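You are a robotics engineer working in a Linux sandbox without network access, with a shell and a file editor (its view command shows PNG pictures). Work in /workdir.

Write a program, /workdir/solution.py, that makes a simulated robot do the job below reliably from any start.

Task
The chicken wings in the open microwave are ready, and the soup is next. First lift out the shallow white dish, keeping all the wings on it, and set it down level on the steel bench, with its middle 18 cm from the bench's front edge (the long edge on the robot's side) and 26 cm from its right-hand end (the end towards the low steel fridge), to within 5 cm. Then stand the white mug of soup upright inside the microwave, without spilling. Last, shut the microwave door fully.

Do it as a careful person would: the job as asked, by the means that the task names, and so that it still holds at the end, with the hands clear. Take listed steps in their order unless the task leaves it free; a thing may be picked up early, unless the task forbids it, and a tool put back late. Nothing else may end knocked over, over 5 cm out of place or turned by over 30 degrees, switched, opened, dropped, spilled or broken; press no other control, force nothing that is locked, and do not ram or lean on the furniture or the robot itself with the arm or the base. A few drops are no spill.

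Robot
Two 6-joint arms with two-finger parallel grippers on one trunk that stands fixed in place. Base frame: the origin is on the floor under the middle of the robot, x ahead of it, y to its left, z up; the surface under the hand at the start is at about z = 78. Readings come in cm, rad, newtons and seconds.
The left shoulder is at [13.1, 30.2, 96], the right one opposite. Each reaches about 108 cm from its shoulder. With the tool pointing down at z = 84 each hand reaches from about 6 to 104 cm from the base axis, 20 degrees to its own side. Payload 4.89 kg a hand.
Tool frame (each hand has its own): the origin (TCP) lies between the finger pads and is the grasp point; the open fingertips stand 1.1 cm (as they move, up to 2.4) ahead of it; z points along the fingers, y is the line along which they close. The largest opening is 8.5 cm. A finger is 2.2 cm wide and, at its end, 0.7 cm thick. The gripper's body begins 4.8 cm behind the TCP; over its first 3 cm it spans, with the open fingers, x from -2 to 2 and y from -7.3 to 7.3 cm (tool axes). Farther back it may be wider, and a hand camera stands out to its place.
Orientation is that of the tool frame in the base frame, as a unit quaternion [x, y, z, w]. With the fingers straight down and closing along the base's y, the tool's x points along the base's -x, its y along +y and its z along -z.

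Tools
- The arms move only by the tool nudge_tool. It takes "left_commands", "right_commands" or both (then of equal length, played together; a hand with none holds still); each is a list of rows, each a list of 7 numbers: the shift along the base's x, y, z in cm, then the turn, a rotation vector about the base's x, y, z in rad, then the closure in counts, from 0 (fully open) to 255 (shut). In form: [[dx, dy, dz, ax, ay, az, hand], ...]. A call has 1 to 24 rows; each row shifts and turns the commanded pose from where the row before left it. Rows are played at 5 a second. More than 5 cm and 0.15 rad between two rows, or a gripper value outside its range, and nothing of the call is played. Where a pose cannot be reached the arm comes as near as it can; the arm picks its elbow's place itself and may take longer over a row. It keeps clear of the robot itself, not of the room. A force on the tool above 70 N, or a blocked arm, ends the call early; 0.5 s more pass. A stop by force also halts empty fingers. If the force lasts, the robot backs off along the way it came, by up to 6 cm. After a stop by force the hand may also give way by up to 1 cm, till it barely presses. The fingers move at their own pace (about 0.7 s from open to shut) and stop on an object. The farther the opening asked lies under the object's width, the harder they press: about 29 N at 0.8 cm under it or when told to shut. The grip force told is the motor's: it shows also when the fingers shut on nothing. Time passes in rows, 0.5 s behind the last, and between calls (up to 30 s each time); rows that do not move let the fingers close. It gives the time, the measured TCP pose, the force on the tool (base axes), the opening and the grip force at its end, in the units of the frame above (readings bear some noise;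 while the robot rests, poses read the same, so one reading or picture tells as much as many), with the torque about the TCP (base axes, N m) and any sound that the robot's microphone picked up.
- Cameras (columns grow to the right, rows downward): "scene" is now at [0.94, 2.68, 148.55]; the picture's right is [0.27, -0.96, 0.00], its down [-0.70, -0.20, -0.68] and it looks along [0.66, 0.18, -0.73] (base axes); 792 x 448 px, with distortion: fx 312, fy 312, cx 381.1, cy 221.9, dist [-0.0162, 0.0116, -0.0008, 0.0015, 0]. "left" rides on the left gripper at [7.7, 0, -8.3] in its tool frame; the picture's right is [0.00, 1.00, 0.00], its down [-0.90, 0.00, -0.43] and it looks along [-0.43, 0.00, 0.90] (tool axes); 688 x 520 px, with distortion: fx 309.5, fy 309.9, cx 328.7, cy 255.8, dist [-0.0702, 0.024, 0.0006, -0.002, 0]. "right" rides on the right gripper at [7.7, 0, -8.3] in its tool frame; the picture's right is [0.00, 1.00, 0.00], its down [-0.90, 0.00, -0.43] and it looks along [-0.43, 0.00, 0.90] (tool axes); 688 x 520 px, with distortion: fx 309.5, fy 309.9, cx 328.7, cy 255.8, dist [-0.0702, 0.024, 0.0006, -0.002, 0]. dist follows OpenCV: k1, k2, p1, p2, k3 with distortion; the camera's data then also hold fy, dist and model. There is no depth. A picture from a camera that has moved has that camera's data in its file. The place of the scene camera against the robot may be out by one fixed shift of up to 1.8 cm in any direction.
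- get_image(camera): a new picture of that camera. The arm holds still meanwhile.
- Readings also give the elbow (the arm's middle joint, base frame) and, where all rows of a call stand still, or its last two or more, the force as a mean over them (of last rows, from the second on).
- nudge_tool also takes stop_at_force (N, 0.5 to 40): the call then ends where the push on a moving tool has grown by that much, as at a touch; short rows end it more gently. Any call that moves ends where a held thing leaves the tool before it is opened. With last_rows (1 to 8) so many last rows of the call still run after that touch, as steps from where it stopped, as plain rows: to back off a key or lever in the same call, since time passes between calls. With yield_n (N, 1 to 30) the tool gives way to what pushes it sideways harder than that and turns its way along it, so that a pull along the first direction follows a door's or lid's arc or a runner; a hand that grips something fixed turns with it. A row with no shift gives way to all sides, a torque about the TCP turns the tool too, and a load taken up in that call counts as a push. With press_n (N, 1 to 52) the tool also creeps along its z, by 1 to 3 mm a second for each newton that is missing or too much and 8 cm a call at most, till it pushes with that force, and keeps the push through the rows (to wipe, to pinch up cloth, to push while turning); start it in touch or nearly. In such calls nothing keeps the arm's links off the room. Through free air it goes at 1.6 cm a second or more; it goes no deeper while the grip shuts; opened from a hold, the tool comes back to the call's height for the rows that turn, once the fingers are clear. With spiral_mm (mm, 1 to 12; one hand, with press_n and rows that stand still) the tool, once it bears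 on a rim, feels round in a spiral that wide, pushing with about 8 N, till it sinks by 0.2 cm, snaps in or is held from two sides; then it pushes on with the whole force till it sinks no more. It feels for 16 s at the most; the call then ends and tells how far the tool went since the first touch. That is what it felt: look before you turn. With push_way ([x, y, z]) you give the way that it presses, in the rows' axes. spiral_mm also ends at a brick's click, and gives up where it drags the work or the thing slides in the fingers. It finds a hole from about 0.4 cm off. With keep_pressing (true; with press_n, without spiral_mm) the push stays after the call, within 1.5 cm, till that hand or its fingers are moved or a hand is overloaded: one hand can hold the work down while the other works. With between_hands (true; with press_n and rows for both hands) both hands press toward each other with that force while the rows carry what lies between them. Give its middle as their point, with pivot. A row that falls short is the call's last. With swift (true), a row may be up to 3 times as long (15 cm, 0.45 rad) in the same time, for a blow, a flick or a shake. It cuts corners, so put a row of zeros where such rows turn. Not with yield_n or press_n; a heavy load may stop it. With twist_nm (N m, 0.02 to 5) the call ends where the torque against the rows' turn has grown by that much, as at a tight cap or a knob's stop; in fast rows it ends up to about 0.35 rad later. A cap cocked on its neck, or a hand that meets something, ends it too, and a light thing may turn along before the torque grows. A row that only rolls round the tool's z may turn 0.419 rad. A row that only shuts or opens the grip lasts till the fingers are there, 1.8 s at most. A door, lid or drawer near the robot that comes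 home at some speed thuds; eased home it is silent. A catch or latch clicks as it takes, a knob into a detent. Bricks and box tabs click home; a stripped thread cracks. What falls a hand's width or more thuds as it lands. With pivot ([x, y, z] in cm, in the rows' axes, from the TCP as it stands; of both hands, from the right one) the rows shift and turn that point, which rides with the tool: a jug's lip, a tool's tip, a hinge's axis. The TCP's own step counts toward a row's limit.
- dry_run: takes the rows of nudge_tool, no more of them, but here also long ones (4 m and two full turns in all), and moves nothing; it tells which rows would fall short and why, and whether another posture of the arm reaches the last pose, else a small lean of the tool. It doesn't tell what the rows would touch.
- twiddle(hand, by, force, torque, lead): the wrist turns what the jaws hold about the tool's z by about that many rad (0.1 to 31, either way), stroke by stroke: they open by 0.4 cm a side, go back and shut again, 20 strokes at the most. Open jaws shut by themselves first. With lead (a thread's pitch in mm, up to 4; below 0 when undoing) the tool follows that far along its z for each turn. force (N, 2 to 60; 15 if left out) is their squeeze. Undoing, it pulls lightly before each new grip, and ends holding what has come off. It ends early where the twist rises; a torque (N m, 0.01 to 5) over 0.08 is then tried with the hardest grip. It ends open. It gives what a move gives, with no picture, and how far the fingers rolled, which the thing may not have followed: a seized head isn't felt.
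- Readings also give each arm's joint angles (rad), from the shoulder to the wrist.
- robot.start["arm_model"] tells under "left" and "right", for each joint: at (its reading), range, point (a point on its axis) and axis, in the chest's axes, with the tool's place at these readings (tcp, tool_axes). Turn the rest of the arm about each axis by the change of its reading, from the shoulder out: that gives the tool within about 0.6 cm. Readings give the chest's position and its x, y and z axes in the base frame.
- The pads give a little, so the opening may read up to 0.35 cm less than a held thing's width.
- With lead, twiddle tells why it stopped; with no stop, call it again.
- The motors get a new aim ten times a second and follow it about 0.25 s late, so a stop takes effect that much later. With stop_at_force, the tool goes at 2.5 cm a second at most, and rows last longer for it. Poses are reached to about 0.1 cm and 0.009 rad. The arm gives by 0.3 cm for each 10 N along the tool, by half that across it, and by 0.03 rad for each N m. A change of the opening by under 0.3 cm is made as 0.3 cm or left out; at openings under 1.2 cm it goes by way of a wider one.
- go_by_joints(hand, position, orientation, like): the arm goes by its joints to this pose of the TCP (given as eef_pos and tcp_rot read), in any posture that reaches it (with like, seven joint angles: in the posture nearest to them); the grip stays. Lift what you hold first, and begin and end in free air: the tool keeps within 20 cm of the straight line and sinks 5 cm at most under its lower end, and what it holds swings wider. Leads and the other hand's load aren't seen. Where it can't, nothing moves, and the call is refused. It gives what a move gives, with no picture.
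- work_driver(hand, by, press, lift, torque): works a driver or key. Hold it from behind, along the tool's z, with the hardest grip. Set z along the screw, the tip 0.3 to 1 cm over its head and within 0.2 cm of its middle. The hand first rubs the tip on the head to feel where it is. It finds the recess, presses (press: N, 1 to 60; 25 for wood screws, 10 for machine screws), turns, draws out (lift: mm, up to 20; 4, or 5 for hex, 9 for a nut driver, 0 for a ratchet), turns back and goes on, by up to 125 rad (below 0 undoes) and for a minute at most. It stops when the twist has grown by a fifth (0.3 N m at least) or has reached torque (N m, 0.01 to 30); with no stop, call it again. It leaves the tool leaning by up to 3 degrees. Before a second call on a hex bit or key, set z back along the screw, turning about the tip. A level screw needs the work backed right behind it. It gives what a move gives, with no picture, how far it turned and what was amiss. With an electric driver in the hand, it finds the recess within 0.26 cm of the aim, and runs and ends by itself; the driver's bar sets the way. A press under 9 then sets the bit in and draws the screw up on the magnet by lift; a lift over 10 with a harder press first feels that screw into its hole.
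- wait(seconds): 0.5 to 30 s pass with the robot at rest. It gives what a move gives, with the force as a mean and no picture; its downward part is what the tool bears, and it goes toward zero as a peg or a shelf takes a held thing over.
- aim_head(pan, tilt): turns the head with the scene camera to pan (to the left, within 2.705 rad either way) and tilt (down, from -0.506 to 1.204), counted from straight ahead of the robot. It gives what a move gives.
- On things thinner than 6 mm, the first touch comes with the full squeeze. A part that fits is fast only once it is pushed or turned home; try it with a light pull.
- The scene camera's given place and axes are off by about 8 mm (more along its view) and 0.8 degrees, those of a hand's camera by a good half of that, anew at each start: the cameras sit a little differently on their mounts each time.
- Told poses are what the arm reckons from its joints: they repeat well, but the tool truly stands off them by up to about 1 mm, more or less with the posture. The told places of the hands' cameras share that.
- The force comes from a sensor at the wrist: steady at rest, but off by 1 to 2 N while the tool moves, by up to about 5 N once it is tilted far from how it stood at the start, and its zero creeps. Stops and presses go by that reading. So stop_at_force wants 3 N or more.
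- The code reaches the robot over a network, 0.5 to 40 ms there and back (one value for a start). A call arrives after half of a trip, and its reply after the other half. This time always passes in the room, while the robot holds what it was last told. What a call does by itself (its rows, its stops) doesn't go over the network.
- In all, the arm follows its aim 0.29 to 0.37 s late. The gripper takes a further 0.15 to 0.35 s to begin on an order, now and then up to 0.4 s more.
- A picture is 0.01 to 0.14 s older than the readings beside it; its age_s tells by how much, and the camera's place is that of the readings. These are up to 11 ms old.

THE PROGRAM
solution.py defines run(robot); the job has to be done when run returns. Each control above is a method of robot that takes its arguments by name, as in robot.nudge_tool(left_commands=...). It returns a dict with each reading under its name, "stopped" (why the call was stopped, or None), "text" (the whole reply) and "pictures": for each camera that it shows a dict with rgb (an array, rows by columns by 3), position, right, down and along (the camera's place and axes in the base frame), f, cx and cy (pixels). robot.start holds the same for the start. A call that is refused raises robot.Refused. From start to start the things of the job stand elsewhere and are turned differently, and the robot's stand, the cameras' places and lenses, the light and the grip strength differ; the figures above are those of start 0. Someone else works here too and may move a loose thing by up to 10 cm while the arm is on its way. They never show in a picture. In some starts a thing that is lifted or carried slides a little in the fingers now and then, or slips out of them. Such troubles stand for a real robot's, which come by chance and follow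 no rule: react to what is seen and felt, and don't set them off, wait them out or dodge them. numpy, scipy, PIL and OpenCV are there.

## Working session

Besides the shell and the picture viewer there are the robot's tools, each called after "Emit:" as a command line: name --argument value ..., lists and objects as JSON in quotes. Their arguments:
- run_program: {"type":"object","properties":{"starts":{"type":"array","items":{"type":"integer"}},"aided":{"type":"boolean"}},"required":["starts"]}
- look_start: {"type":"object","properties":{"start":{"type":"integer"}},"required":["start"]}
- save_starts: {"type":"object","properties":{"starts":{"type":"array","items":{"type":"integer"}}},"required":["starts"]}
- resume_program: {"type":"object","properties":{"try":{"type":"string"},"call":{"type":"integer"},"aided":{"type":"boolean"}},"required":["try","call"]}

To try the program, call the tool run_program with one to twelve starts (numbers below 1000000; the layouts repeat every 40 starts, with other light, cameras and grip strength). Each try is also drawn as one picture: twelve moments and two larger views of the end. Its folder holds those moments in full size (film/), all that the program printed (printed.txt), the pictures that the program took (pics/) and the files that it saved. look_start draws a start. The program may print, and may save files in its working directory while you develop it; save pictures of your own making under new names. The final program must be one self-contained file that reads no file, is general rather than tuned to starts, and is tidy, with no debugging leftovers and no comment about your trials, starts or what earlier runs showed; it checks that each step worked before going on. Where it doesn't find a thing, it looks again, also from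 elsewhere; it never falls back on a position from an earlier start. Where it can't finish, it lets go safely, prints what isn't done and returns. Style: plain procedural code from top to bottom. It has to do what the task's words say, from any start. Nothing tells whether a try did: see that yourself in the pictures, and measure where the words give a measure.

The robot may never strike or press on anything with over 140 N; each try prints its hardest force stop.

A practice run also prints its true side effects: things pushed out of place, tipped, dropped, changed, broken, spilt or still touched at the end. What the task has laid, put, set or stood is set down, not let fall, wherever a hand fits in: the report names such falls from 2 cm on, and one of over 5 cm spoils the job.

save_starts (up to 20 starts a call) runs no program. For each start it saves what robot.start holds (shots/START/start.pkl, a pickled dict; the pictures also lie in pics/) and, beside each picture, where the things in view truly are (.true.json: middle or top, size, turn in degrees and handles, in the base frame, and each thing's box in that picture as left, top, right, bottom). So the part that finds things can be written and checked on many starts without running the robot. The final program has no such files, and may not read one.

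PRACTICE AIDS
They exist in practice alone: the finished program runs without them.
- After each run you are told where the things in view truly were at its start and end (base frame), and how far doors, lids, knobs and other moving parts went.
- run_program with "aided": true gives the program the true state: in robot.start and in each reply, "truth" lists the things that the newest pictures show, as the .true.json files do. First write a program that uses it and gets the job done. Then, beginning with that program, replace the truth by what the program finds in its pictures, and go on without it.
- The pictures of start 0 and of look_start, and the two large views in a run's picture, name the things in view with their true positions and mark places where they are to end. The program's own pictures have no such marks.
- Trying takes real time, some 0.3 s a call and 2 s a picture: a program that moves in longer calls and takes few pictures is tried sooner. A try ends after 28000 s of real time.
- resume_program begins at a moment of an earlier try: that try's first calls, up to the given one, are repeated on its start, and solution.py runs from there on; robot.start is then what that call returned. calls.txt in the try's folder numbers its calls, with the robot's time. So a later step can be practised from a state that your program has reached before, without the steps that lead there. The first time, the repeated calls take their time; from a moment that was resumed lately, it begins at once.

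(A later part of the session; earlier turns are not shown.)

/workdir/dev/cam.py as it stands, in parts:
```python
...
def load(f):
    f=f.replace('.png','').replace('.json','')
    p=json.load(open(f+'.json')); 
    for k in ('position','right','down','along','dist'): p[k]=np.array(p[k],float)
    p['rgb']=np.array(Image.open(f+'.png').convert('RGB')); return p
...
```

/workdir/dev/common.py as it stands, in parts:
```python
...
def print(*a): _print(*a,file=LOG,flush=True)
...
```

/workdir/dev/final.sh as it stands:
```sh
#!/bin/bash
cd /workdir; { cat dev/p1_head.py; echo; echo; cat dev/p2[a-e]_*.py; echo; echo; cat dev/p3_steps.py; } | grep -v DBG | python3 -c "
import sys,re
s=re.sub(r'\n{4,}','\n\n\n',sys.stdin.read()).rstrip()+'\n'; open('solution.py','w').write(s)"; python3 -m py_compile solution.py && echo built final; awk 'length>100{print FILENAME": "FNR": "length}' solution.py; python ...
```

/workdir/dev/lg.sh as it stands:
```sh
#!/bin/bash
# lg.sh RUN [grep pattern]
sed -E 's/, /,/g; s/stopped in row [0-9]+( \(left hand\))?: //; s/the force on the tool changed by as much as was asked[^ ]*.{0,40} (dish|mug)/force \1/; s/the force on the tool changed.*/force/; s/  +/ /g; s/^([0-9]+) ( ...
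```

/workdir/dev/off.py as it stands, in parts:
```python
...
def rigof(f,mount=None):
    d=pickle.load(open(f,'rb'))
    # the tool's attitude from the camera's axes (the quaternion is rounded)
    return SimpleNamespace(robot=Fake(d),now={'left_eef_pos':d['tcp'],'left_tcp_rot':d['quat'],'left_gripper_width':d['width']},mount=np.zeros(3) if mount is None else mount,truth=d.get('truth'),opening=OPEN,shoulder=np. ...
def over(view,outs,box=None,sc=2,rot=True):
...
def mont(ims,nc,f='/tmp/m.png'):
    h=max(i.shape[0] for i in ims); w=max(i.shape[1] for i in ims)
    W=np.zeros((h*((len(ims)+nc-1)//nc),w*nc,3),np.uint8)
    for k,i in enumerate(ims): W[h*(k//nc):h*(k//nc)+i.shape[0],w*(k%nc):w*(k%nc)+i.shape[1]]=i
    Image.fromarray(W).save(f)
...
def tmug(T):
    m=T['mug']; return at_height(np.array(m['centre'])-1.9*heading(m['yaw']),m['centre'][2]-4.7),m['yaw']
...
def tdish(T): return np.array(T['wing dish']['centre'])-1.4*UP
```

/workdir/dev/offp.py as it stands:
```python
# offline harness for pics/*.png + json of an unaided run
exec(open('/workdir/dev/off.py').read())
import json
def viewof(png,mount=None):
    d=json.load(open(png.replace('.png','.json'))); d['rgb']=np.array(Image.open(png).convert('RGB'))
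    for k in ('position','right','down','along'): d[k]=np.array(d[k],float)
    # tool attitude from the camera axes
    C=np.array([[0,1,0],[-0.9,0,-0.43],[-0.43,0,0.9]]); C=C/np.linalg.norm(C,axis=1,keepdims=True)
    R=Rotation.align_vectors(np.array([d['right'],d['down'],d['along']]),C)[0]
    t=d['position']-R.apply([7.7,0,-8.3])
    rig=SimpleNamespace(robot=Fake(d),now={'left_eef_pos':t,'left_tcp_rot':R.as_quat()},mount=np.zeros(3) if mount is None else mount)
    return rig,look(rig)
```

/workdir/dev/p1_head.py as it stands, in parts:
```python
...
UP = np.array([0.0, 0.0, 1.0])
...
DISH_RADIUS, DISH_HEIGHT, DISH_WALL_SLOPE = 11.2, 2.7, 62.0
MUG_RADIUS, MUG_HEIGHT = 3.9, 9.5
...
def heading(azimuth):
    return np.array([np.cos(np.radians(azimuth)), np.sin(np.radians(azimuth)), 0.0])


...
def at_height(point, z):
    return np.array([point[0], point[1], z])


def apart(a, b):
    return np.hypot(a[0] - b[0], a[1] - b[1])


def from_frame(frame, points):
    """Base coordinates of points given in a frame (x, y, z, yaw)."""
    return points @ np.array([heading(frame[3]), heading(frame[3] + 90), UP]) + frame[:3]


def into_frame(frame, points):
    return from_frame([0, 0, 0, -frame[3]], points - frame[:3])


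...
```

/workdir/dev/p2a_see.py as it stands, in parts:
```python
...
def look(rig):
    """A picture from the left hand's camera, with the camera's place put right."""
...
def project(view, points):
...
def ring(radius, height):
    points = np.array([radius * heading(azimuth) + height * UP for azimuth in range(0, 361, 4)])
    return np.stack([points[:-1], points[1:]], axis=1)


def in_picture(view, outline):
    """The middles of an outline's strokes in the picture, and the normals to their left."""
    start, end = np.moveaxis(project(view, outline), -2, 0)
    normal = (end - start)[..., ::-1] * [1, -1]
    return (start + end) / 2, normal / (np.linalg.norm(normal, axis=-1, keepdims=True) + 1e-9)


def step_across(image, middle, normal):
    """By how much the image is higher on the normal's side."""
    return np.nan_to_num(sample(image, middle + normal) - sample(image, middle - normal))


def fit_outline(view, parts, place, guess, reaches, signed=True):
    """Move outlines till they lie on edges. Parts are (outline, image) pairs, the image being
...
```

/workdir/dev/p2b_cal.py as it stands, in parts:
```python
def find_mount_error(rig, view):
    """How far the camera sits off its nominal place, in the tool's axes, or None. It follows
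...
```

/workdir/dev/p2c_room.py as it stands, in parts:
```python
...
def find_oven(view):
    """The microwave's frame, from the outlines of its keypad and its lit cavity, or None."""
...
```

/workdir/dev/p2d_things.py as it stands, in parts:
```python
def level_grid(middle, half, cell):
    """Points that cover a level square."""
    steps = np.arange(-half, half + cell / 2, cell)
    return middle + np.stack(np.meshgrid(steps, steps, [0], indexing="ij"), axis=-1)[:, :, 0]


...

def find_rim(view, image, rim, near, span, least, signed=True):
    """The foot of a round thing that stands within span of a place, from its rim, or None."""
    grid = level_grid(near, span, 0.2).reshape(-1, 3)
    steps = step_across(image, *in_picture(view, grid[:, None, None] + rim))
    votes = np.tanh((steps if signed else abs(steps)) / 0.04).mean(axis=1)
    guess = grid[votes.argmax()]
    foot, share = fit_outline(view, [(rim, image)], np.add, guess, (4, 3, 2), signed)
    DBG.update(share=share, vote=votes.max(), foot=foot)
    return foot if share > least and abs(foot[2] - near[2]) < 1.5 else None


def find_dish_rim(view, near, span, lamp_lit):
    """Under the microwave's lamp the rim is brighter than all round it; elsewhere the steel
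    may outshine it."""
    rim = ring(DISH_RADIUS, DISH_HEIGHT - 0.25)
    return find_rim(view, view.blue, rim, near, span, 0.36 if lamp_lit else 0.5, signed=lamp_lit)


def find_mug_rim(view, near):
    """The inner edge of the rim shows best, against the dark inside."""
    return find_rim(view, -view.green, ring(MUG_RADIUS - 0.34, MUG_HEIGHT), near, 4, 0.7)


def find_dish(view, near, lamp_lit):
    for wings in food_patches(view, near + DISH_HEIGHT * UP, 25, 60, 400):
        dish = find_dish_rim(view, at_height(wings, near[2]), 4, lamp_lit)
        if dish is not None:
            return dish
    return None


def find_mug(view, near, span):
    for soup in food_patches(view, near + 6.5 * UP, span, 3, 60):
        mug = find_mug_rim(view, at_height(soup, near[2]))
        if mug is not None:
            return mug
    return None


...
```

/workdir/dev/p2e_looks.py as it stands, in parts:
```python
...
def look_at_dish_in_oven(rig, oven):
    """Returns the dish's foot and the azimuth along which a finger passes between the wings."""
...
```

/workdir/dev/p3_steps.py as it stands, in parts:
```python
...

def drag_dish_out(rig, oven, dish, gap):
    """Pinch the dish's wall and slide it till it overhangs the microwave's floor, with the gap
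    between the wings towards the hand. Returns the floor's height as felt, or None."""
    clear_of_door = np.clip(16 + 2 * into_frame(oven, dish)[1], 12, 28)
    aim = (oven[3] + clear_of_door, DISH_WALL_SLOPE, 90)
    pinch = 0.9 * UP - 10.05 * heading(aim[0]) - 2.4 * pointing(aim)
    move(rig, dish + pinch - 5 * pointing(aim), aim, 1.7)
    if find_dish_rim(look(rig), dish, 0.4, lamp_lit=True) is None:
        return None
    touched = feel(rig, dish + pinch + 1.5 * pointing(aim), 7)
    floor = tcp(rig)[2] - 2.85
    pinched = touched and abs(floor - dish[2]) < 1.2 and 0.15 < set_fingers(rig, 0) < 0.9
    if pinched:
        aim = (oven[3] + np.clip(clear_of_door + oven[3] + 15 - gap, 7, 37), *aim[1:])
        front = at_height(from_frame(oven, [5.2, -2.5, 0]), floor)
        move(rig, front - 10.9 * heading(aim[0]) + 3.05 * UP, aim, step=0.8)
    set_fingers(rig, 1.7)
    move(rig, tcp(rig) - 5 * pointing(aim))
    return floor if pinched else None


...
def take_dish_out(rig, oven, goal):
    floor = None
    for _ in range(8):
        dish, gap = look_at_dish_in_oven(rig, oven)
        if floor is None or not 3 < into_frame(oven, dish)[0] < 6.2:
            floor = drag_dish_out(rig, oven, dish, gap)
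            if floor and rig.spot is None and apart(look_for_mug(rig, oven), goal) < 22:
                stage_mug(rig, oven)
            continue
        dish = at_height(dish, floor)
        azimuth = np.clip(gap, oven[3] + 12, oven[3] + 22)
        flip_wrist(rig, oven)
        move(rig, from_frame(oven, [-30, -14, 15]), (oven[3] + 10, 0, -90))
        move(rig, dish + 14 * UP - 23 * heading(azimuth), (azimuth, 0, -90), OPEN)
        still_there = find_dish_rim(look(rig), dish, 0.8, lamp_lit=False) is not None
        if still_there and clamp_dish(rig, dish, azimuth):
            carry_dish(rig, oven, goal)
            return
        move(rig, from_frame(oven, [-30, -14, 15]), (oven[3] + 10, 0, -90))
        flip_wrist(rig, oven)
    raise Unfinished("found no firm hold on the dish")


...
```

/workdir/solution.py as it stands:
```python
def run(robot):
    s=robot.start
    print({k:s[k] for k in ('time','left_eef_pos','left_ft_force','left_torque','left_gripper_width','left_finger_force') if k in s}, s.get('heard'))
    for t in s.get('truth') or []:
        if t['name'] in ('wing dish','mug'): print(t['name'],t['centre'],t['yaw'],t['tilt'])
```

```bash
cd /workdir; dev/final.sh; cat > /tmp/t.py <<'EOF'
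exec(open('/workdir/dev/off.py').read())
run='/workdir/runs/028_start204'
ims=[]
for n in ('14','17','20'):
    f=glob.glob(f'{run}/{n}_*.pkl')[0]; d=pickle.load(open(f,'rb')); rig=rigof(f,d['mount']); v=look(rig)
    t,_=tmug(rig.truth)
    r=find_mug(v,at_height(t,78.3),16); print(n,t,r,DBG['share'],DBG['foot'])
    for z in (77.8,78,78.15,78.3,78.5):
        r=find_mug_rim(v,at_height(t,z)); print('  ',z,r,DBG['share'],DBG['vote'],DBG['foot'])
    ims.append(over(v,[(t+ring(MUG_RADIUS-.34,MUG_HEIGHT),(0,255,0)),(np.array([45.86,46.05,78.77])+ring(MUG_RADIUS-.34,MUG_HEIGHT),(0,0,255))],box=(200,130,460,400),sc=2.2,rot=False))
mont(ims,3)
EOF
python3 /tmp/t.py
```

```text
built final
python3.13: No module named pyflakes
14 [46.04 46.22 78.  ] [46.07 46.28 78.16] 1.0 [46.07 46.28 78.16]
   77.8 [46.06 46.28 78.16] 1.0 0.92309827 [46.06 46.28 78.16]
   78 [46.06 46.28 78.16] 1.0 0.989805 [46.06 46.28 78.16]
   78.15 [46.07 46.28 78.16] 1.0 0.9920379 [46.07 46.28 78.16]
   78.3 [46.06 46.28 78.16] 1.0 0.99684024 [46.06 46.28 78.16]
   78.5 [46.07 46.28 78.16] 1.0 0.9520439 [46.07 46.28 78.16]
17 [46.04 46.22 78.  ] [46.07 46.28 78.15] 0.9888888888888889 [46.07 46.28 78.15]
   77.8 [46.07 46.28 78.15] 0.9888888888888889 0.9379554 [46.07 46.28 78.15]
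   78 [46.07 46.28 78.15] 0.9888888888888889 0.9719838 [46.07 46.28 78.15]
   78.15 [46.07 46.28 78.15] 0.9888888888888889 0.99258417 [46.07 46.28 78.15]
   78.3 [46.07 46.28 78.15] 0.9888888888888889 0.99666137 [46.07 46.28 78.15]
   78.5 [46.07 46.28 78.15] 0.9888888888888889 0.94579816 [46.07 46.28 78.15]
20 [46.04 46.22 78.  ] [46.05 46.29 78.17] 0.9888888888888889 [46.05 46.29 78.17]
   77.8 [46.05 46.29 78.17] 0.9888888888888889 0.9125039 [46.05 46.29 78.17]
   78 [46.05 46.29 78.17] 0.9888888888888889 0.9819143 [46.05 46.29 78.17]
   78.15 [46.05 46.29 78.17] 0.9888888888888889 0.98756486 [46.05 46.29 78.17]
   78.3 [46.05 46.29 78.17] 0.9888888888888889 0.9959148 [46.05 46.29 78.17]
   78.5 [46.05 46.29 78.17] 0.9888888888888889 0.9440271 [46.05 46.29 78.17]
```

View /tmp/m.png

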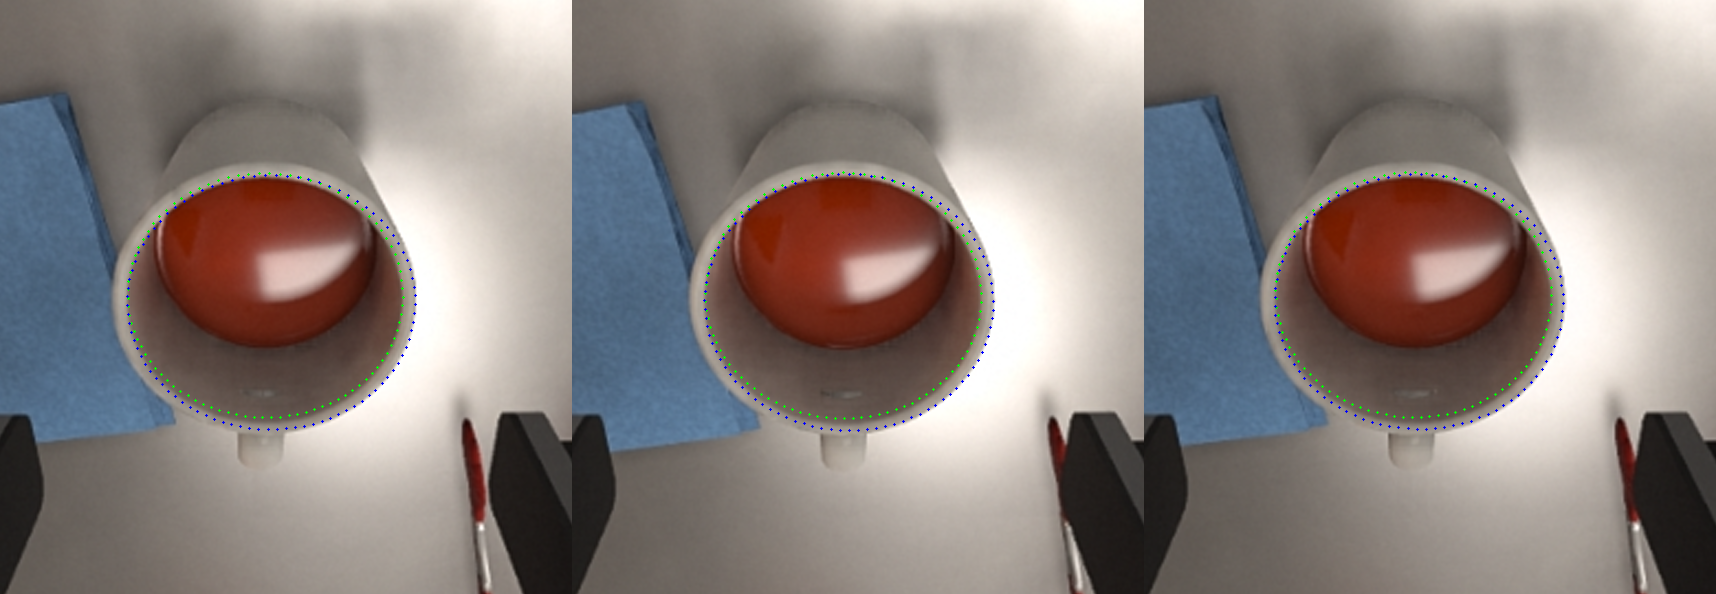

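```bash
cd /workdir; cp dev/p2d_things.py /tmp/p2d_old.py; python3 - <<'EOF'
s=open('dev/p2d_things.py').read()
old=s[s.index('def find_rim('):s.index('def find_dish_rim')]
new='''def find_rim(view, image, rim, near, span, least, signed=True):
    """The foot of a round thing that stands within span of a place, from its rim, or None.
    The rim has two edges and the camera errs, so the fit is begun at several heights."""
    fits = []
    for rise in np.linspace(-0.6, 0.6, 5):
        grid = level_grid(near + rise * UP, span, 0.2).reshape(-1, 3)
        steps = step_across(image, *in_picture(view, grid[:, None, None] + rim))
        guess = grid[np.tanh((steps if signed else abs(steps)) / 0.04).mean(axis=1).argmax()]
        fits.append(fit_outline(view, [(rim, image)], np.add, guess, (4, 3, 2), signed))
    foot, share = max(fits, key=lambda fit: fit[1])
    DBG.update(share=share, foot=foot)
    return foot if share > least and abs(foot[2] - near[2]) < 1.5 else None


'''
open('dev/p2d_things.py','w').write(s.replace(old,new))
EOF
ls runs/*/*.pkl | sed -E 's/.*\/[0-9]+_//' | sort | uniq -c; ls -d runs/*/ | wc -l; ls runs/*/log.txt | cut -d/ -f2 | tr '\n' ' '
```

```text
     19 a_free_spot_before.pkl
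     18 bench.pkl
     19 benchs_corner.pkl
     38 dish.pkl
     38 dish_in_microwave.pkl
     21 dish_on_bench.pkl
     29 door.pkl
     13 doorscene.pkl
     19 drag_dish_out.pkl
     19 fingertips.pkl
     19 hover.pkl
     13 inside.pkl
     19 level.pkl
     48 look_at_mug_from_a.pkl
     38 microwave.pkl
     41 mug.pkl
     16 mug16.pkl
     16 mug24.pkl
     19 mug_upright_in_mic.pkl
     19 oven.pkl
     11 play2.pkl
     20 put_mug_in.pkl
     19 right.pkl
      5 run.pkl
     19 scene.pkl
     13 side.pkl
     15 spot.pkl
      1 start0/a.pkl
      2 start0/b.pkl
      2 start0/c.pkl
      2 start0/d.pkl
      2 start0/e.pkl
      1 start0/f.pkl
      1 start0/h.pkl
      1 start0/r.pkl
      1 start0/s.pkl
     19 take_dish_out.pkl
74
007_start7 008_start1 008_start10 008_start11 008_start7 008_start8 008_start9 009_start7 010_start7 011_start1 011_start3 011_start8 013_start12 013_start13 013_start14 013_start18 013_start19 013_start21 013_start31 013_start32 013_start6 013_start9 017_start12 017_start18 017_start31 017_start32 017_start7 017_start9 018_start0 018_start3 019_start100 019_start101 019_start102 019_start103 019_start104 019_start105 019_start106 019_start107 019_start112 019_start91 020_start100 021_start100 022_start100 023_start100 024_start100 024_start102 024_start104 024_start113 024_start114 024_start115 025_start102 026_start102 028_start204 
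```

```bash
cd /workdir; cat > dev/reg_rim.py <<'EOF'
exec(open('/workdir/dev/off.py').read())
import collections,time
new_rim=find_rim
ns=dict(globals()); s=open('/tmp/p2d_old.py').read(); exec(s[s.index('def find_rim('):s.index('def find_dish_rim')],ns); old_rim=ns['find_rim']
rng=np.random.default_rng(0)
S=collections.defaultdict(list)
fs=[f for f in sorted(glob.glob('/workdir/runs/0[12]*/*.pkl')) if int(f.split('/')[3][:3])>=17]
for f in fs:
    name=f.split('/')[-1][3:-4]
    if name not in('dish_in_microwave','drag_dish_out','take_dish_out','dish_on_bench','mug','look_at_mug_from_a','put_mug_in','mug_upright_in_mic'): continue
    d=pickle.load(open(f,'rb')); rig=rigof(f,d['mount']); v=look(rig); T=rig.truth
    if 'dish' in name: t=tdish(T)
    else: t=tmug(T)[0]
    for rep in range(2):
        e=rng.uniform(-.3,.3,3)
        for tag,fn in(('old',old_rim),('new',new_rim)):
            find_rim=fn; t0=time.time()
            if name=='dish_in_microwave': r=find_dish(v,t+e,True)
            elif name=='drag_dish_out': r=find_dish_rim(v,t+e,0.4,True)
            elif name=='take_dish_out': r=find_dish_rim(v,t+e,0.8,False)
            elif name=='dish_on_bench': r=find_dish(v,t+e,False)
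            elif name=='mug_upright_in_mic': r=find_mug_rim(v,t+e)
            else: r=find_mug(v,t+e,16)
            dt=time.time()-t0
            if r is None: print(tag,'MISS',f[14:],DBG.get('share')); continue
            S[name,tag].append([*(r-t),DBG['share'],dt])
    if name in('drag_dish_out','take_dish_out'):
        find_rim=new_rim
        for dist in (1.5,2.5,4,7):
            for az in rng.uniform(0,360,3):
                near=t+dist*heading(az); r=find_dish_rim(v,near,*((0.4,True) if name=='drag_dish_out' else (0.8,False)))
                S[name,f'off{dist}'].append([r is not None,r is not None and apart(r,near)<1,0,DBG['share'],0])
for k,a in sorted(S.items()):
    a=np.array(a,float); print(f'{k[0]:20s}{k[1]:7s}',len(a),'mean',a[:,:3].mean(0),'max',abs(a[:,:3]).max(0),'share',a[:,3].min().round(2),a[:,3].max().round(2),'t',a[:,4].mean().round(2))
EOF
python3 dev/reg_rim.py
```

```text
old MISS 019_start103/09_take_dish_out.pkl 0.36666666666666664
old MISS 019_start91/13_take_dish_out.pkl 0.4666666666666667
dish_in_microwave   new     76 mean [ 0.02 -0.17  0.  ] max [1.24 0.45 0.29] share 0.58 1.0 t 0.26
dish_in_microwave   old     76 mean [-0.02 -0.17  0.02] max [1.11 0.44 0.54] share 0.54 1.0 t 0.05
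dish_on_bench       new     42 mean [ 0.1   0.03 -0.15] max [0.44 0.51 0.36] share 0.62 0.97 t 0.25
dish_on_bench       old     42 mean [ 0.1   0.03 -0.15] max [0.44 0.51 0.36] share 0.61 0.97 t 0.05
drag_dish_out       new     38 mean [-0.04 -0.2   0.06] max [0.2  0.36 0.41] share 0.47 0.86 t 0.07
drag_dish_out       off1.5  57 mean [0.67 0.25 0.  ] max [1. 1. 0.] share 0.14 0.86 t 0.0
drag_dish_out       off2.5  57 mean [0.12 0.11 0.  ] max [1. 1. 0.] share 0.0 0.54 t 0.0
drag_dish_out       off4    57 mean [0. 0. 0.] max [0. 0. 0.] share 0.0 0.31 t 0.0
drag_dish_out       off7    57 mean [0. 0. 0.] max [0. 0. 0.] share 0.0 0.33 t 0.0
drag_dish_out       old     38 mean [-0.02 -0.2   0.05] max [0.67 0.36 0.41] share 0.47 0.86 t 0.01
look_at_mug_from_a  new     96 mean [ 0.07 -0.03  0.13] max [0.32 0.27 0.32] share 0.94 1.0 t 0.24
look_at_mug_from_a  old     96 mean [ 0.07 -0.03  0.13] max [0.32 0.27 0.32] share 0.94 1.0 t 0.05
mug                 new     82 mean [ 0.07 -0.14  0.2 ] max [0.52 0.75 0.74] share 0.89 1.0 t 0.23
mug                 old     82 mean [ 0.07 -0.14  0.2 ] max [0.53 0.75 0.75] share 0.89 1.0 t 0.05
mug_upright_in_mic  new     38 mean [ 0.01 -0.07 -0.17] max [0.3  0.31 0.46] share 0.92 1.0 t 0.25
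mug_upright_in_mic  old     38 mean [ 0.01 -0.07 -0.17] max [0.31 0.31 0.46] share 0.91 0.99 t 0.05
put_mug_in          new     40 mean [0.06 0.05 0.06] max [0.17 0.22 0.18] share 0.98 1.0 t 0.25
put_mug_in          old     40 mean [0.06 0.05 0.06] max [0.17 0.22 0.18] share 0.97 1.0 t 0.05
take_dish_out       new     38 mean [0.08 0.3  0.11] max [0.57 0.63 0.66] share 0.7 0.87 t 0.08
take_dish_out       off1.5  57 mean [1.   0.07 0.  ] max [1. 1. 0.] share 0.54 0.86 t 0.0
take_dish_out       off2.5  57 mean [0.4  0.07 0.  ] max [1. 1. 0.] share 0.3 0.86 t 0.0
take_dish_out       off4    57 mean [0.04 0.02 0.  ] max [1. 1. 0.] share 0.32 0.58 t 0.0
take_dish_out       off7    57 mean [0. 0. 0.] max [0. 0. 0.] share 0.27 0.48 t 0.0
take_dish_out       old     36 mean [0.11 0.3  0.1 ] max [0.7  0.63 0.58] share 0.64 0.81 t 0.02
```

```bash
cd /workdir; python3 - <<'EOF'
s=open('dev/p3_steps.py').read()
s=s.replace('''def drag_dish_out(rig, oven, dish, gap):
''','''def dish_is_at(rig, dish, lamp_lit):
    """A last look before the fingers go in: someone may have moved the dish meanwhile."""
    seen = find_dish_rim(look(rig), dish, 0.6, lamp_lit)
    return seen is not None and apart(seen, dish) < 1.5


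def drag_dish_out(rig, oven, dish, gap, seen_twice):
''')
s=s.replace('''    if find_dish_rim(look(rig), dish, 0.4, lamp_lit=True) is None:
        return None
''','''    if not (seen_twice or dish_is_at(rig, dish, lamp_lit=True)):
        return None
''')
s=s.replace('''    floor = None
    for _ in range(8):
        dish, gap = look_at_dish_in_oven(rig, oven)
        if floor is None or not 3 < into_frame(oven, dish)[0] < 6.2:
            floor = drag_dish_out(rig, oven, dish, gap)
''','''    floor = dish = None
    for _ in range(8):
        before, (dish, gap) = dish, look_at_dish_in_oven(rig, oven)
        seen_twice = before is not None and apart(before, dish) < 0.7
        if floor is None or not 3 < into_frame(oven, dish)[0] < 6.2:
            floor = drag_dish_out(rig, oven, dish, gap, seen_twice)
''')
s=s.replace('''        still_there = find_dish_rim(look(rig), dish, 0.8, lamp_lit=False) is not None
''','''        still_there = seen_twice or dish_is_at(rig, dish, lamp_lit=False)
''')
open('dev/p3_steps.py','w').write(s)
EOF
sed -i 's/t+e,0.4,True/t+e,0.6,True/; s/t+e,0.8,False/t+e,0.6,False/; s/(0.4,True)/(0.6,True)/; s/(0.8,False)/(0.6,False)/; s/apart(r,near)<1,/apart(r,near)<1.5,/' dev/reg_rim.py
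sed -i "s/            S\[name,tag\].append/            if tag=='new' and abs(r-t).max()>0.8: print('far',f[14:],r-t,t)\n            S[name,tag].append/" dev/reg_rim.py
python3 dev/reg_rim.py | grep -v ' old '; dev/final.sh
```

```text
old MISS 019_start100/09_take_dish_out.pkl 0.4666666666666667
far 019_start103/05_dish_in_microwave.pkl [ 1.23 -0.3   0.01] [111.3  31.4  95.3]
far 019_start103/05_dish_in_microwave.pkl [ 1.11 -0.28  0.05] [111.3  31.4  95.3]
far 019_start103/06_drag_dish_out.pkl [ 0.84 -0.26  0.03] [111.3  31.4  95.3]
far 019_start103/08_dish_in_microwave.pkl [ 1.24 -0.23 -0.21] [103.6  32.6  95.3]
far 019_start103/08_dish_in_microwave.pkl [ 1.07 -0.18 -0.12] [103.6  32.6  95.3]
old MISS 019_start103/09_take_dish_out.pkl 0.3111111111111111
old MISS 019_start91/13_take_dish_out.pkl 0.45555555555555555
old MISS 024_start113/09_take_dish_out.pkl 0.3333333333333333
dish_in_microwave   new     76 mean [ 0.02 -0.17  0.  ] max [1.24 0.45 0.29] share 0.58 1.0 t 0.25
dish_on_bench       new     42 mean [ 0.1   0.03 -0.15] max [0.44 0.51 0.36] share 0.62 0.97 t 0.24
drag_dish_out       new     38 mean [-0.02 -0.2   0.06] max [0.84 0.36 0.41] share 0.51 0.86 t 0.07
drag_dish_out       off1.5  57 mean [0.81 0.53 0.  ] max [1. 1. 0.] share 0.16 0.86 t 0.0
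drag_dish_out       off2.5  57 mean [0.25 0.16 0.  ] max [1. 1. 0.] share 0.0 0.86 t 0.0
drag_dish_out       off4    57 mean [0. 0. 0.] max [0. 0. 0.] share 0.0 0.3 t 0.0
drag_dish_out       off7    57 mean [0. 0. 0.] max [0. 0. 0.] share 0.11 0.3 t 0.0
look_at_mug_from_a  new     96 mean [ 0.07 -0.03  0.13] max [0.32 0.27 0.32] share 0.94 1.0 t 0.24
mug                 new     82 mean [ 0.07 -0.14  0.2 ] max [0.52 0.75 0.74] share 0.89 1.0 t 0.23
mug_upright_in_mic  new     38 mean [ 0.01 -0.07 -0.17] max [0.3  0.31 0.46] share 0.92 1.0 t 0.24
put_mug_in          new     40 mean [0.06 0.05 0.06] max [0.17 0.22 0.18] share 0.98 1.0 t 0.24
take_dish_out       new     38 mean [0.08 0.3  0.11] max [0.57 0.64 0.66] share 0.7 0.87 t 0.07
take_dish_out       off1.5  57 mean [0.89 0.61 0.  ] max [1. 1. 0.] share 0.41 0.86 t 0.0
take_dish_out       off2.5  57 mean [0.28 0.21 0.  ] max [1. 1. 0.] share 0.27 0.83 t 0.0
take_dish_out       off4    57 mean [0.02 0.02 0.  ] max [1. 1. 0.] share 0.29 0.51 t 0.0
take_dish_out       off7    57 mean [0. 0. 0.] max [0. 0. 0.] share 0.28 0.48 t 0.0
built final
python3.13: No module named pyflakes
```

```bash
cd /workdir; dev/lg.sh 019_start103 | cut -c1-170 | sed -n '1,52p'; grep -h mount_error runs/0{17,18,19,24,28}*/log.txt | cut -c1-80
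```

```text
1 park_right_arm/run 2.9 p [49.13,54.6,125.22] F [0.1,-0.2,0.4] w 8.51 gf 0.0 dish[111.3,31.4,96.7]-90/0 mug[31.1,31.3,82.7]180/0 wt []
2 look_for 6.6 p [53.92,27.01,114.98] F [1.2,-2.3,2.0] w 8.51 gf 0.1 dish[111.3,31.4,96.7]-90/0 mug[31.1,31.3,82.7]180/0 wt []
3 PIC 1 microwave
 SEE find_oven [99.25,34.76,95.49,-0.19] q [0.85]
4 look_for 8.1 p [57.27,20.84,114.5] F [0.7,-2.3,1.7] w 8.51 gf 0.1 dish[111.3,31.4,96.7]-90/0 mug[31.1,31.3,82.7]180/0 wt []
5 PIC 2 fingertips
 SEE find_mount_error [0.16,-0.18,0.22] q [0.78]
6 look_for 9.3 p [57.22,20.95,114.45] F [0.8,-2.4,1.8] w 8.51 gf 0.0 dish[111.3,31.4,96.7]-90/0 mug[31.1,31.3,82.7]180/0 wt []
7 PIC 3 microwave
 SEE find_oven [98.48,34.77,95.48,0.59] q [0.83]
8 look_for 13.2 p [36.64,15.05,118.51] F [0.0,0.0,0.2] w 8.51 gf 0.0 dish[111.3,31.4,96.7]-90/0 mug[31.1,31.3,82.7]180/0 wt []
9 PIC 4 benchs_corner
 SEE find_bench [24.77,-19.66,78.0,1.09] q [0.73,0.79]
10 look_for 19.9 p [86.57,28.76,110.42] F [0.8,-1.5,0.7] w 8.51 gf 0.0 dish[111.3,31.4,96.7]-90/0 mug[31.1,31.3,82.7]180/0 wt [0,0]
11 PIC 5 dish_in_microwave
 SEE find_dish_rim [111.09,31.2,95.84] err [-0.21,-0.2,0.54] q [0.62,0.6]
 SEE find_gap -7.41 err -7.41 q []
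12 drag_dish_out 21.9 p [97.83,28.22,103.31] F [0.8,-1.3,1.0] w 1.7 gf 0.0 dish[111.3,31.4,96.7]-90/0 mug[31.1,31.3,82.7]180/0 wt [0,0]
13 PIC 6 drag_dish_out
 SEE find_dish_rim [111.02,31.06,95.77] err [-0.28,-0.34,0.47] q [0.51,0.47]
14 feel:drag_dish_out 27.3 p [100.73,28.88,98.08] F [0.2,-1.4,3.2] w 1.66 gf 0.1 STOP force mug[31.1,31.3,82.7]180/0 wt [0,0]
15 set_fingers:drag_dish_out 30.3 p [100.67,28.87,97.93] F [0.8,-1.4,-1.1] w 0.41 gf 19.8 dish[111.2,31.6,96.7]-89/0 mug[31.1,31.3,82.7]180/0 wt [0,0]
16 drag_dish_out 33.6 p [94.87,25.99,98.47] F [1.0,-0.7,-3.6] w 0.48 gf 20.6 dish[103.5,32.6,96.9]-66/2 mug[31.1,31.3,82.7]180/0 wt [2,2]
17 set_fingers:drag_dish_out 36.4 p [94.86,26.0,98.37] F [0.7,-1.4,1.2] w 1.66 gf 0.0 dish[103.6,32.6,96.7]-66/0 mug[31.1,31.3,82.7]180/0 wt [0,0]
18 drag_dish_out 37.5 p [92.96,24.56,102.77] F [0.8,-0.9,1.0] w 1.66 gf 0.0 dish[103.6,32.6,96.7]-66/0 mug[31.1,31.3,82.7]180/0 wt [0,0]
19 look_for 40.8 p [64.86,19.86,110.66] F [0.3,-0.8,0.6] w 8.51 gf 0.1 dish[103.6,32.6,96.7]-66/0 mug[31.1,31.3,82.7]180/0 wt []
20 look_for 44.1 p [36.69,15.1,118.47] F [0.2,0.3,0.4] w 8.51 gf 0.1 dish[103.6,32.6,96.7]-66/0 mug[31.1,31.3,82.7]180/0 wt []
21 PIC 7 mug
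 SEE find_mug_rim [32.92,31.52,78.7] err [-0.08,0.22,0.7] q [0.89,1.0]
22 look_for 49.5 p [86.49,28.69,110.43] F [0.7,-1.2,1.1] w 8.51 gf 0.2 dish[103.6,32.6,96.7]-66/0 mug[31.1,31.3,82.7]180/0 wt [0,0]
23 PIC 8 dish_in_microwave
 SEE find_dish_rim [103.74,32.48,95.49] err [0.14,-0.12,0.19] q [0.56,0.66]
 SEE find_gap 13.59 err -10.41 q []
24 flip_wrist 54.5 p [63.81,10.26,108.87] F [0.3,-1.1,-0.4] w 8.51 gf 0.1 dish[103.6,32.6,96.7]-66/0 mug[31.1,31.3,82.7]180/0 wt []
25 flip_wrist 59.4 p [41.23,-8.41,107.26] F [-0.5,1.1,-1.6] w 8.51 gf 0.0 dish[103.6,32.6,96.7]-66/0 mug[31.1,31.3,82.7]180/0 wt []
26 flip_wrist/take_dish_out 61.3 p [41.21,-8.38,127.67] F [-1.0,1.5,-1.8] w 8.51 gf 0.0 dish[103.6,32.6,96.7]-66/0 mug[31.1,31.3,82.7]180/0 wt []
27 take_dish_out 66.0 p [54.89,6.06,119.12] F [-0.1,-1.7,-0.6] w 8.51 gf 0.0 dish[103.6,32.6,96.7]-66/0 mug[31.1,31.3,82.7]180/0 wt []
28 take_dish_out 70.7 p [68.68,20.42,110.49] F [1.0,-3.0,1.5] w 8.51 gf 0.1 dish[103.6,32.6,96.7]-66/0 mug[31.1,31.3,82.7]180/0 wt []
29 take_dish_out 72.6 p [81.35,27.04,109.23] F [1.1,-2.4,1.8] w 8.51 gf 0.0 dish[103.6,32.6,96.7]-66/0 mug[31.1,31.3,82.7]180/0 wt [0,0]
30 PIC 9 take_dish_out
 SEE find_dish_rim [103.67,32.89,94.88] err [0.07,0.29,-0.42] q [0.86,0.84]
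31 clamp_dish 74.6 p [88.55,29.3,96.82] F [0.6,-2.6,2.4] w 4.4 gf 0.2 dish[103.6,32.6,96.7]-66/0 mug[31.1,31.3,82.7]180/0 wt [0,0]
32 feel:clamp_dish 78.5 p [94.46,30.55,96.77] F [0.7,-2.4,1.6] w 4.4 gf 0.1 dish[103.6,32.6,96.7]-66/0 mug[31.1,31.3,82.7]180/0 wt [0,0]
33 clamp_dish 79.6 p [94.47,30.66,96.64] F [0.8,-2.6,1.9] w 4.4 gf 0.1 dish[103.6,32.6,96.7]-66/0 mug[31.1,31.3,82.7]180/0 wt [0,0]
34 set_fingers:clamp_dish 81.7 p [94.46,30.69,96.53] F [1.4,-3.3,2.2] w 2.63 gf 16.7 dish[103.6,32.6,96.8]-66/1 mug[31.1,31.3,82.7]180/0 wt [1,1]
35 clamp_dish/take_dish_out 84.0 p [94.41,30.64,99.6] F [0.9,-2.7,-4.4] w 2.63 gf 17.9 dish[103.5,32.7,99.8]-66/1 mug[31.1,31.3,82.7]180/0 wt [1,1]
36 carry_dish 89.2 p [34.18,7.95,99.64] F [1.2,-2.7,-5.5] w 2.63 gf 18.5 dish[43.3,6.3,99.2]-88/3 mug[31.1,31.3,82.7]180/0 wt [3,3]
37 lay_dish_down 92.9 p [34.17,7.91,84.95] F [0.9,-2.7,-5.2] w 2.63 gf 17.6 dish[43.2,6.3,83.1]-88/12 mug[31.1,31.3,82.7]180/0 wt [12,12]
38 feel:lay_dish_down 95.0 p [34.24,7.91,83.31] F [1.0,-2.1,-5.3] w 2.63 gf 17.5 dish[43.2,6.3,81.4]-88/12 mug[31.1,31.3,82.7]180/0 wt [12,12]
39 lay_dish_down/carry_dish 98.3 p [35.73,7.7,83.43] F [-0.4,-2.5,-2.4] w 7.07 gf 1.7 dish[43.4,6.2,80.4]-89/7 mug[31.1,31.3,82.7]180/0 wt [7,7]
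40 lay_dish_down/carry_dish 101.4 p [37.09,7.45,82.6] F [-0.1,-2.1,-2.0] w 8.36 gf 0.8 dish[43.5,6.1,80.2]-88/5 mug[31.1,31.3,82.7]180/0 wt [5,5]
41 lay_dish_down 104.5 p [32.68,8.11,82.66] F [2.2,-2.0,-2.1] w 8.29 gf 0.1 dish[40.5,6.5,79.6]-88/1 mug[31.1,31.3,82.7]180/0 wt [1,1]
   SEE find_mount_error [-0.56, -0.13, 0.93] q [0.93]
   SEE find_mount_error [-0.4, 0.13, 0.52] q [0.88]
   SEE find_mount_error [-0.52, -0.35, 0.56] q [0.98]
   SEE find_mount_error [-0.11, -0.0, -0.26] q [0.93]
   SEE find_mount_error [-0.33, -0.11, 0.43] q [1.0]
   SEE find_mount_error [0.16, -0.18, 0.22] q [0.78]
   SEE find_mount_error [-0.02, 0.19, -0.4] q [0.78]
   SEE find_mount_error [-0.14, 0.23, -0.33] q [1.0]
   SEE find_mount_error [-0.93, 0.11, 0.72] q [0.92]
   SEE find_mount_error [-0.73, -0.37, 0.4] q [0.95]
   SEE find_mount_error [0.16, 0.31, -0.52] q [1.0]
   SEE find_mount_error [-0.13, 0.01, 0.44] q [0.92]
   SEE find_mount_error [-0.51, -0.38, 0.53] q [0.92]
   SEE find_mount_error [-0.3, -0.13, 0.43] q [1.0]
   SEE find_mount_error [-0.03, 0.18, -0.41] q [0.85]
   SEE find_mount_error [-0.18, -0.35, -0.72] q [0.92]
   SEE find_mount_error [-0.09, 0.12, -0.12] q [0.98]
   SEE find_mount_error [0.22, -0.19, -0.19] q [0.78]
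   SEE find_mount_error [0.55, 0.34, -0.57] q [1.0]
```

```bash
cd /workdir; cat > /tmp/t.py <<'EOF'
exec(open('/workdir/dev/off.py').read())
run='/workdir/runs/019_start103'
ims=[]
rim=ring(DISH_RADIUS, DISH_HEIGHT - 0.25)
for n in ('05','08'):
    f=glob.glob(f'{run}/{n}_*.pkl')[0]; d=pickle.load(open(f,'rb')); rig=rigof(f,d['mount']); view=v=look(rig)
    t=tdish(rig.truth); image=v.blue
    for rise in np.linspace(-0.6, 0.8, 8):
        grid = level_grid(t + rise * UP, 4, 0.2).reshape(-1, 3)
        steps = step_across(image, *in_picture(view, grid[:, None, None] + rim))
        votes=np.tanh(steps / 0.04).mean(axis=1); guess = grid[votes.argmax()]
        foot,share=fit_outline(view, [(rim, image)], np.add, guess, (4, 3, 2), True)
        print(n,round(rise,1),guess-t,round(votes.max(),2),foot-t,round(share,2))
    r=find_dish(v,t,True)
    c=project(v,t+2*UP)
    ims.append(over(v,[(t+rim,(0,255,0)),(r+rim,(0,0,255))],box=(c[0]-125,c[1]-140,c[0]+125,c[1]+140),sc=3.2,rot=False))
mont(ims,2)
EOF
python3 /tmp/t.py
```

```text
05 -0.6 [ 3.  -0.6 -0.6] 0.27 [ 3.48 -0.63 -0.98] 0.44
05 -0.4 [ 2.2 -0.2 -0.4] 0.27 [ 1.21 -0.3   0.02] 0.67
05 -0.2 [ 0.4 -0.2 -0.2] 0.34 [ 0.01 -0.17  0.31] 0.61
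05 0.0 [ 0.2 -0.2  0. ] 0.5 [-0.21 -0.2   0.54] 0.6
05 0.2 [ 0.2 -0.2  0.2] 0.62 [-0.22 -0.2   0.55] 0.62
05 0.4 [ 0.  -0.2  0.4] 0.73 [-0.22 -0.21  0.55] 0.6
05 0.6 [-0.2  0.   0.6] 0.65 [-0.21 -0.2   0.54] 0.63
05 0.8 [-0.6  0.2  0.8] 0.62 [-0.35  0.05  0.66] 0.64
08 -0.6 [ 2.2 -0.4 -0.6] 0.29 [ 1.79 -0.36 -0.5 ] 0.46
08 -0.4 [ 1.4 -0.2 -0.4] 0.36 [ 1.08 -0.18 -0.13] 0.59
08 -0.2 [ 0.4 -0.2 -0.2] 0.49 [ 0.15 -0.12  0.17] 0.54
08 0.0 [ 0.2 -0.2  0. ] 0.64 [ 0.14 -0.11  0.17] 0.54
08 0.2 [0.2 0.  0.2] 0.64 [ 0.14 -0.11  0.18] 0.53
08 0.4 [ 0.  -0.2  0.4] 0.69 [ 0.15 -0.12  0.18] 0.52
08 0.6 [-0.2  0.2  0.6] 0.54 [ 0.01 -0.01  0.43] 0.58
08 0.8 [-0.4 -0.4  0.8] 0.55 [-0.18 -0.29  0.5 ] 0.51
```

View /tmp/m.png

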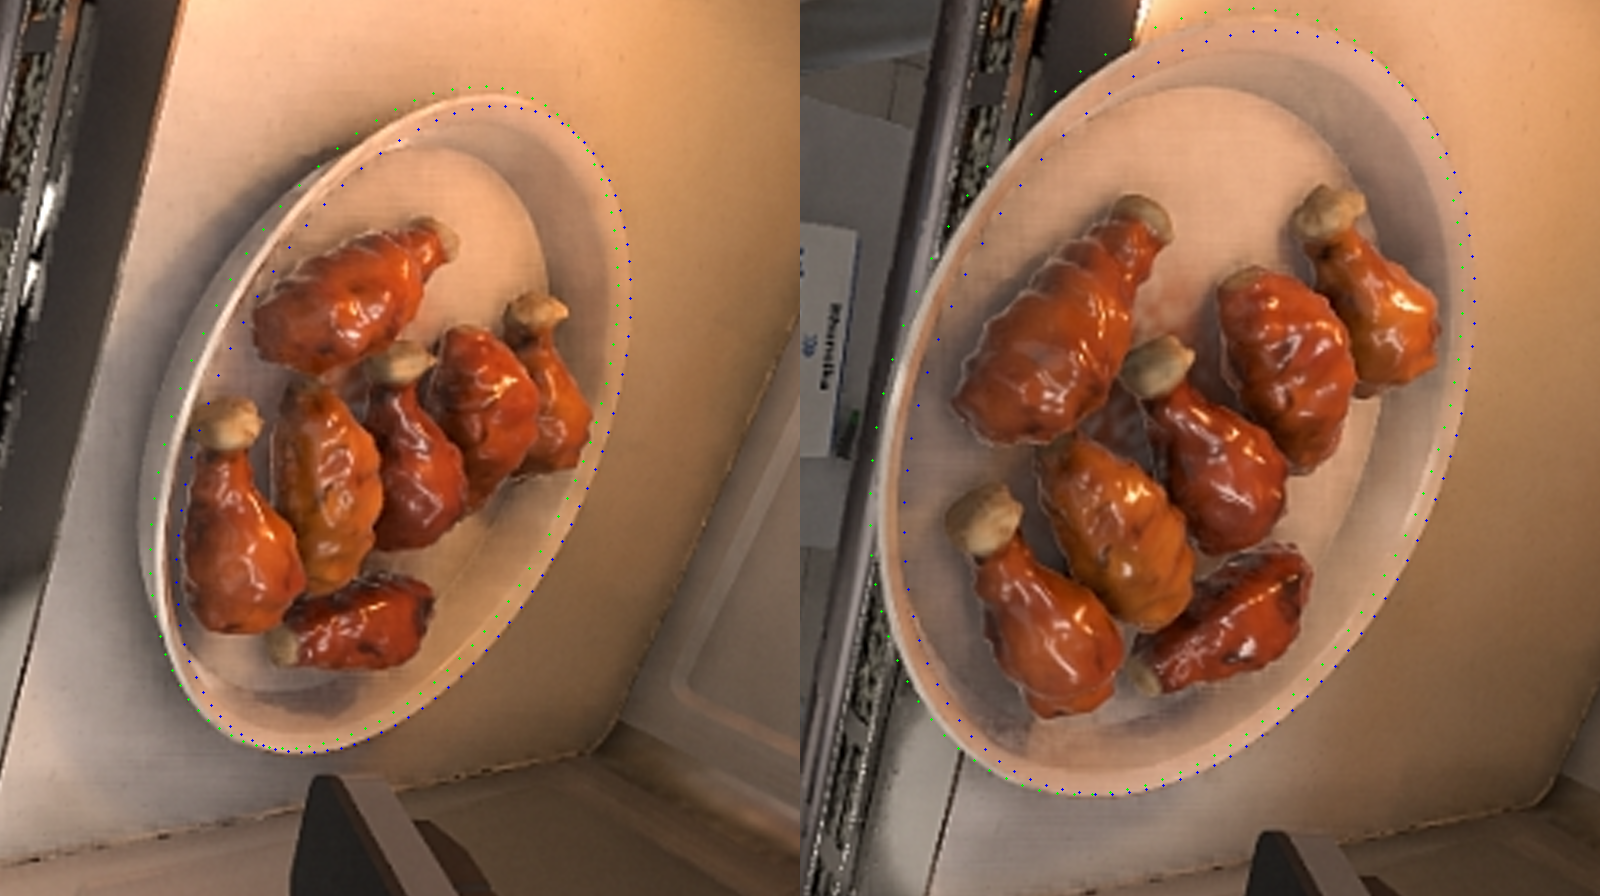

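```bash
cd /workdir; python3 - <<'EOF'
s=open('dev/p2d_things.py').read()
old=s[s.index('def find_rim('):s.index('def find_dish_rim')]
new='''def find_rim(view, image, rim, near, span, least, signed=True):
    """The foot of a round thing that stands within span of a place, from its rim, or None.
    The rim has two edges and the camera errs, so the fit is begun at several heights."""
    def clearest(feet):
        steps = step_across(image, *in_picture(view, feet[:, None, None] + rim))
        return np.tanh((steps if signed else abs(steps)) / 0.04).mean(axis=1).argmax()

    grids = [level_grid(near + rise * UP, span, 0.2).reshape(-1, 3)
             for rise in np.linspace(-0.6, 0.6, 7)]
    fits = [fit_outline(view, [(rim, image)], np.add, grid[clearest(grid)], (4, 3, 2), signed)
            for grid in grids]
    foot, share = fits[clearest(np.array([foot for foot, _ in fits]))]
    DBG.update(share=share, foot=foot)
    return foot if share > least and abs(foot[2] - near[2]) < 1.5 else None


'''
open('dev/p2d_things.py','w').write(s.replace(old,new))
EOF
python3 dev/reg_rim.py | grep -v '^old\| old '
cat > /tmp/t.py <<'EOF'
exec(open('/workdir/dev/offp.py').read())
run='/workdir/runs/027_start200/pics/'
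rig,v=viewof(run+'006_left.png'); m=find_mount_error(rig,v)
rig,v=viewof(run+'008_left.png',m); oven=find_oven(v)
for a,b in (('056','066'),('076','085')):
    rig,v=viewof(run+a+'_left.png',m); dish=find_dish(v,from_frame(oven,[10,0,0]),True); print(a,dish,DBG['share'])
    rig,v=viewof(run+b+'_left.png',m)
    for z in (94.8,94.9,95.0,95.1,95.3):
        r=find_dish_rim(v,at_height(dish,z),0.6,False); print(b,z,r,round(DBG['share'],2))
run='/workdir/runs/028_start204'
for n,g in (('14',[45.99,46.21,78.3]),('17',[46.04,46.23,78.3])):
    f=glob.glob(f'{run}/{n}_*.pkl')[0]; d=pickle.load(open(f,'rb')); rig=rigof(f,d['mount']); v=look(rig)
    print([np.round(find_mug(v,np.array(g)+np.random.uniform(-.1,.1,3),16),2).tolist() for k in range(6)])
EOF
python3 /tmp/t.py
```

```text
new MISS 019_start105/10_dish_on_bench.pkl 0.5
dish_in_microwave   new     76 mean [-0.04 -0.17  0.02] max [0.22 0.44 0.55] share 0.56 1.0 t 0.32
dish_on_bench       new     41 mean [ 0.09  0.03 -0.15] max [0.44 0.51 0.36] share 0.6 0.97 t 0.31
drag_dish_out       new     38 mean [-0.04 -0.19  0.06] max [0.19 0.37 0.41] share 0.5 0.86 t 0.09
drag_dish_out       off1.5  57 mean [0.82 0.65 0.  ] max [1. 1. 0.] share 0.12 0.86 t 0.0
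drag_dish_out       off2.5  57 mean [0.26 0.18 0.  ] max [1. 1. 0.] share 0.0 0.86 t 0.0
drag_dish_out       off4    57 mean [0. 0. 0.] max [0. 0. 0.] share 0.0 0.27 t 0.0
drag_dish_out       off7    57 mean [0. 0. 0.] max [0. 0. 0.] share 0.0 0.29 t 0.0
look_at_mug_from_a  new     96 mean [ 0.07 -0.03  0.13] max [0.32 0.27 0.32] share 0.94 1.0 t 0.3
mug                 new     82 mean [ 0.07 -0.14  0.2 ] max [0.53 0.75 0.74] share 0.89 1.0 t 0.29
mug_upright_in_mic  new     38 mean [ 0.01 -0.07 -0.17] max [0.31 0.3  0.46] share 0.92 0.99 t 0.31
put_mug_in          new     40 mean [0.06 0.05 0.06] max [0.17 0.22 0.18] share 0.97 1.0 t 0.31
take_dish_out       new     38 mean [0.1  0.31 0.1 ] max [0.54 0.61 0.65] share 0.57 0.87 t 0.09
take_dish_out       off1.5  57 mean [0.89 0.65 0.  ] max [1. 1. 0.] share 0.34 0.87 t 0.0
take_dish_out       off2.5  57 mean [0.19 0.14 0.  ] max [1. 1. 0.] share 0.27 0.83 t 0.0
take_dish_out       off4    57 mean [0. 0. 0.] max [0. 0. 0.] share 0.2 0.49 t 0.0
take_dish_out       off7    57 mean [0. 0. 0.] max [0. 0. 0.] share 0.18 0.48 t 0.0
056 [103.83  36.18  94.74] 0.9222222222222223
066 94.8 [103.52  36.67  95.67] 0.74
066 94.9 [103.52  36.67  95.66] 0.76
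066 95.0 [103.52  36.67  95.67] 0.74
066 95.1 [103.52  36.67  95.66] 0.76
066 95.3 [103.52  36.67  95.66] 0.76
076 [103.85  36.17  94.76] 0.9
085 94.8 [103.62  36.69  95.65] 0.73
085 94.9 [103.63  36.68  95.65] 0.73
085 95.0 [103.57  36.67  95.66] 0.72
085 95.1 [103.55  36.67  95.67] 0.73
085 95.3 [103.55  36.67  95.67] 0.73
[[46.06, 46.28, 78.16], [46.07, 46.28, 78.16], [46.06, 46.28, 78.16], [46.06, 46.28, 78.16], [46.07, 46.28, 78.16], [46.06, 46.28, 78.16]]
[[46.07, 46.28, 78.15], [46.07, 46.28, 78.15], [46.07, 46.28, 78.15], [46.07, 46.28, 78.15], [46.07, 46.28, 78.15], [46.07, 46.28, 78.15]]
```

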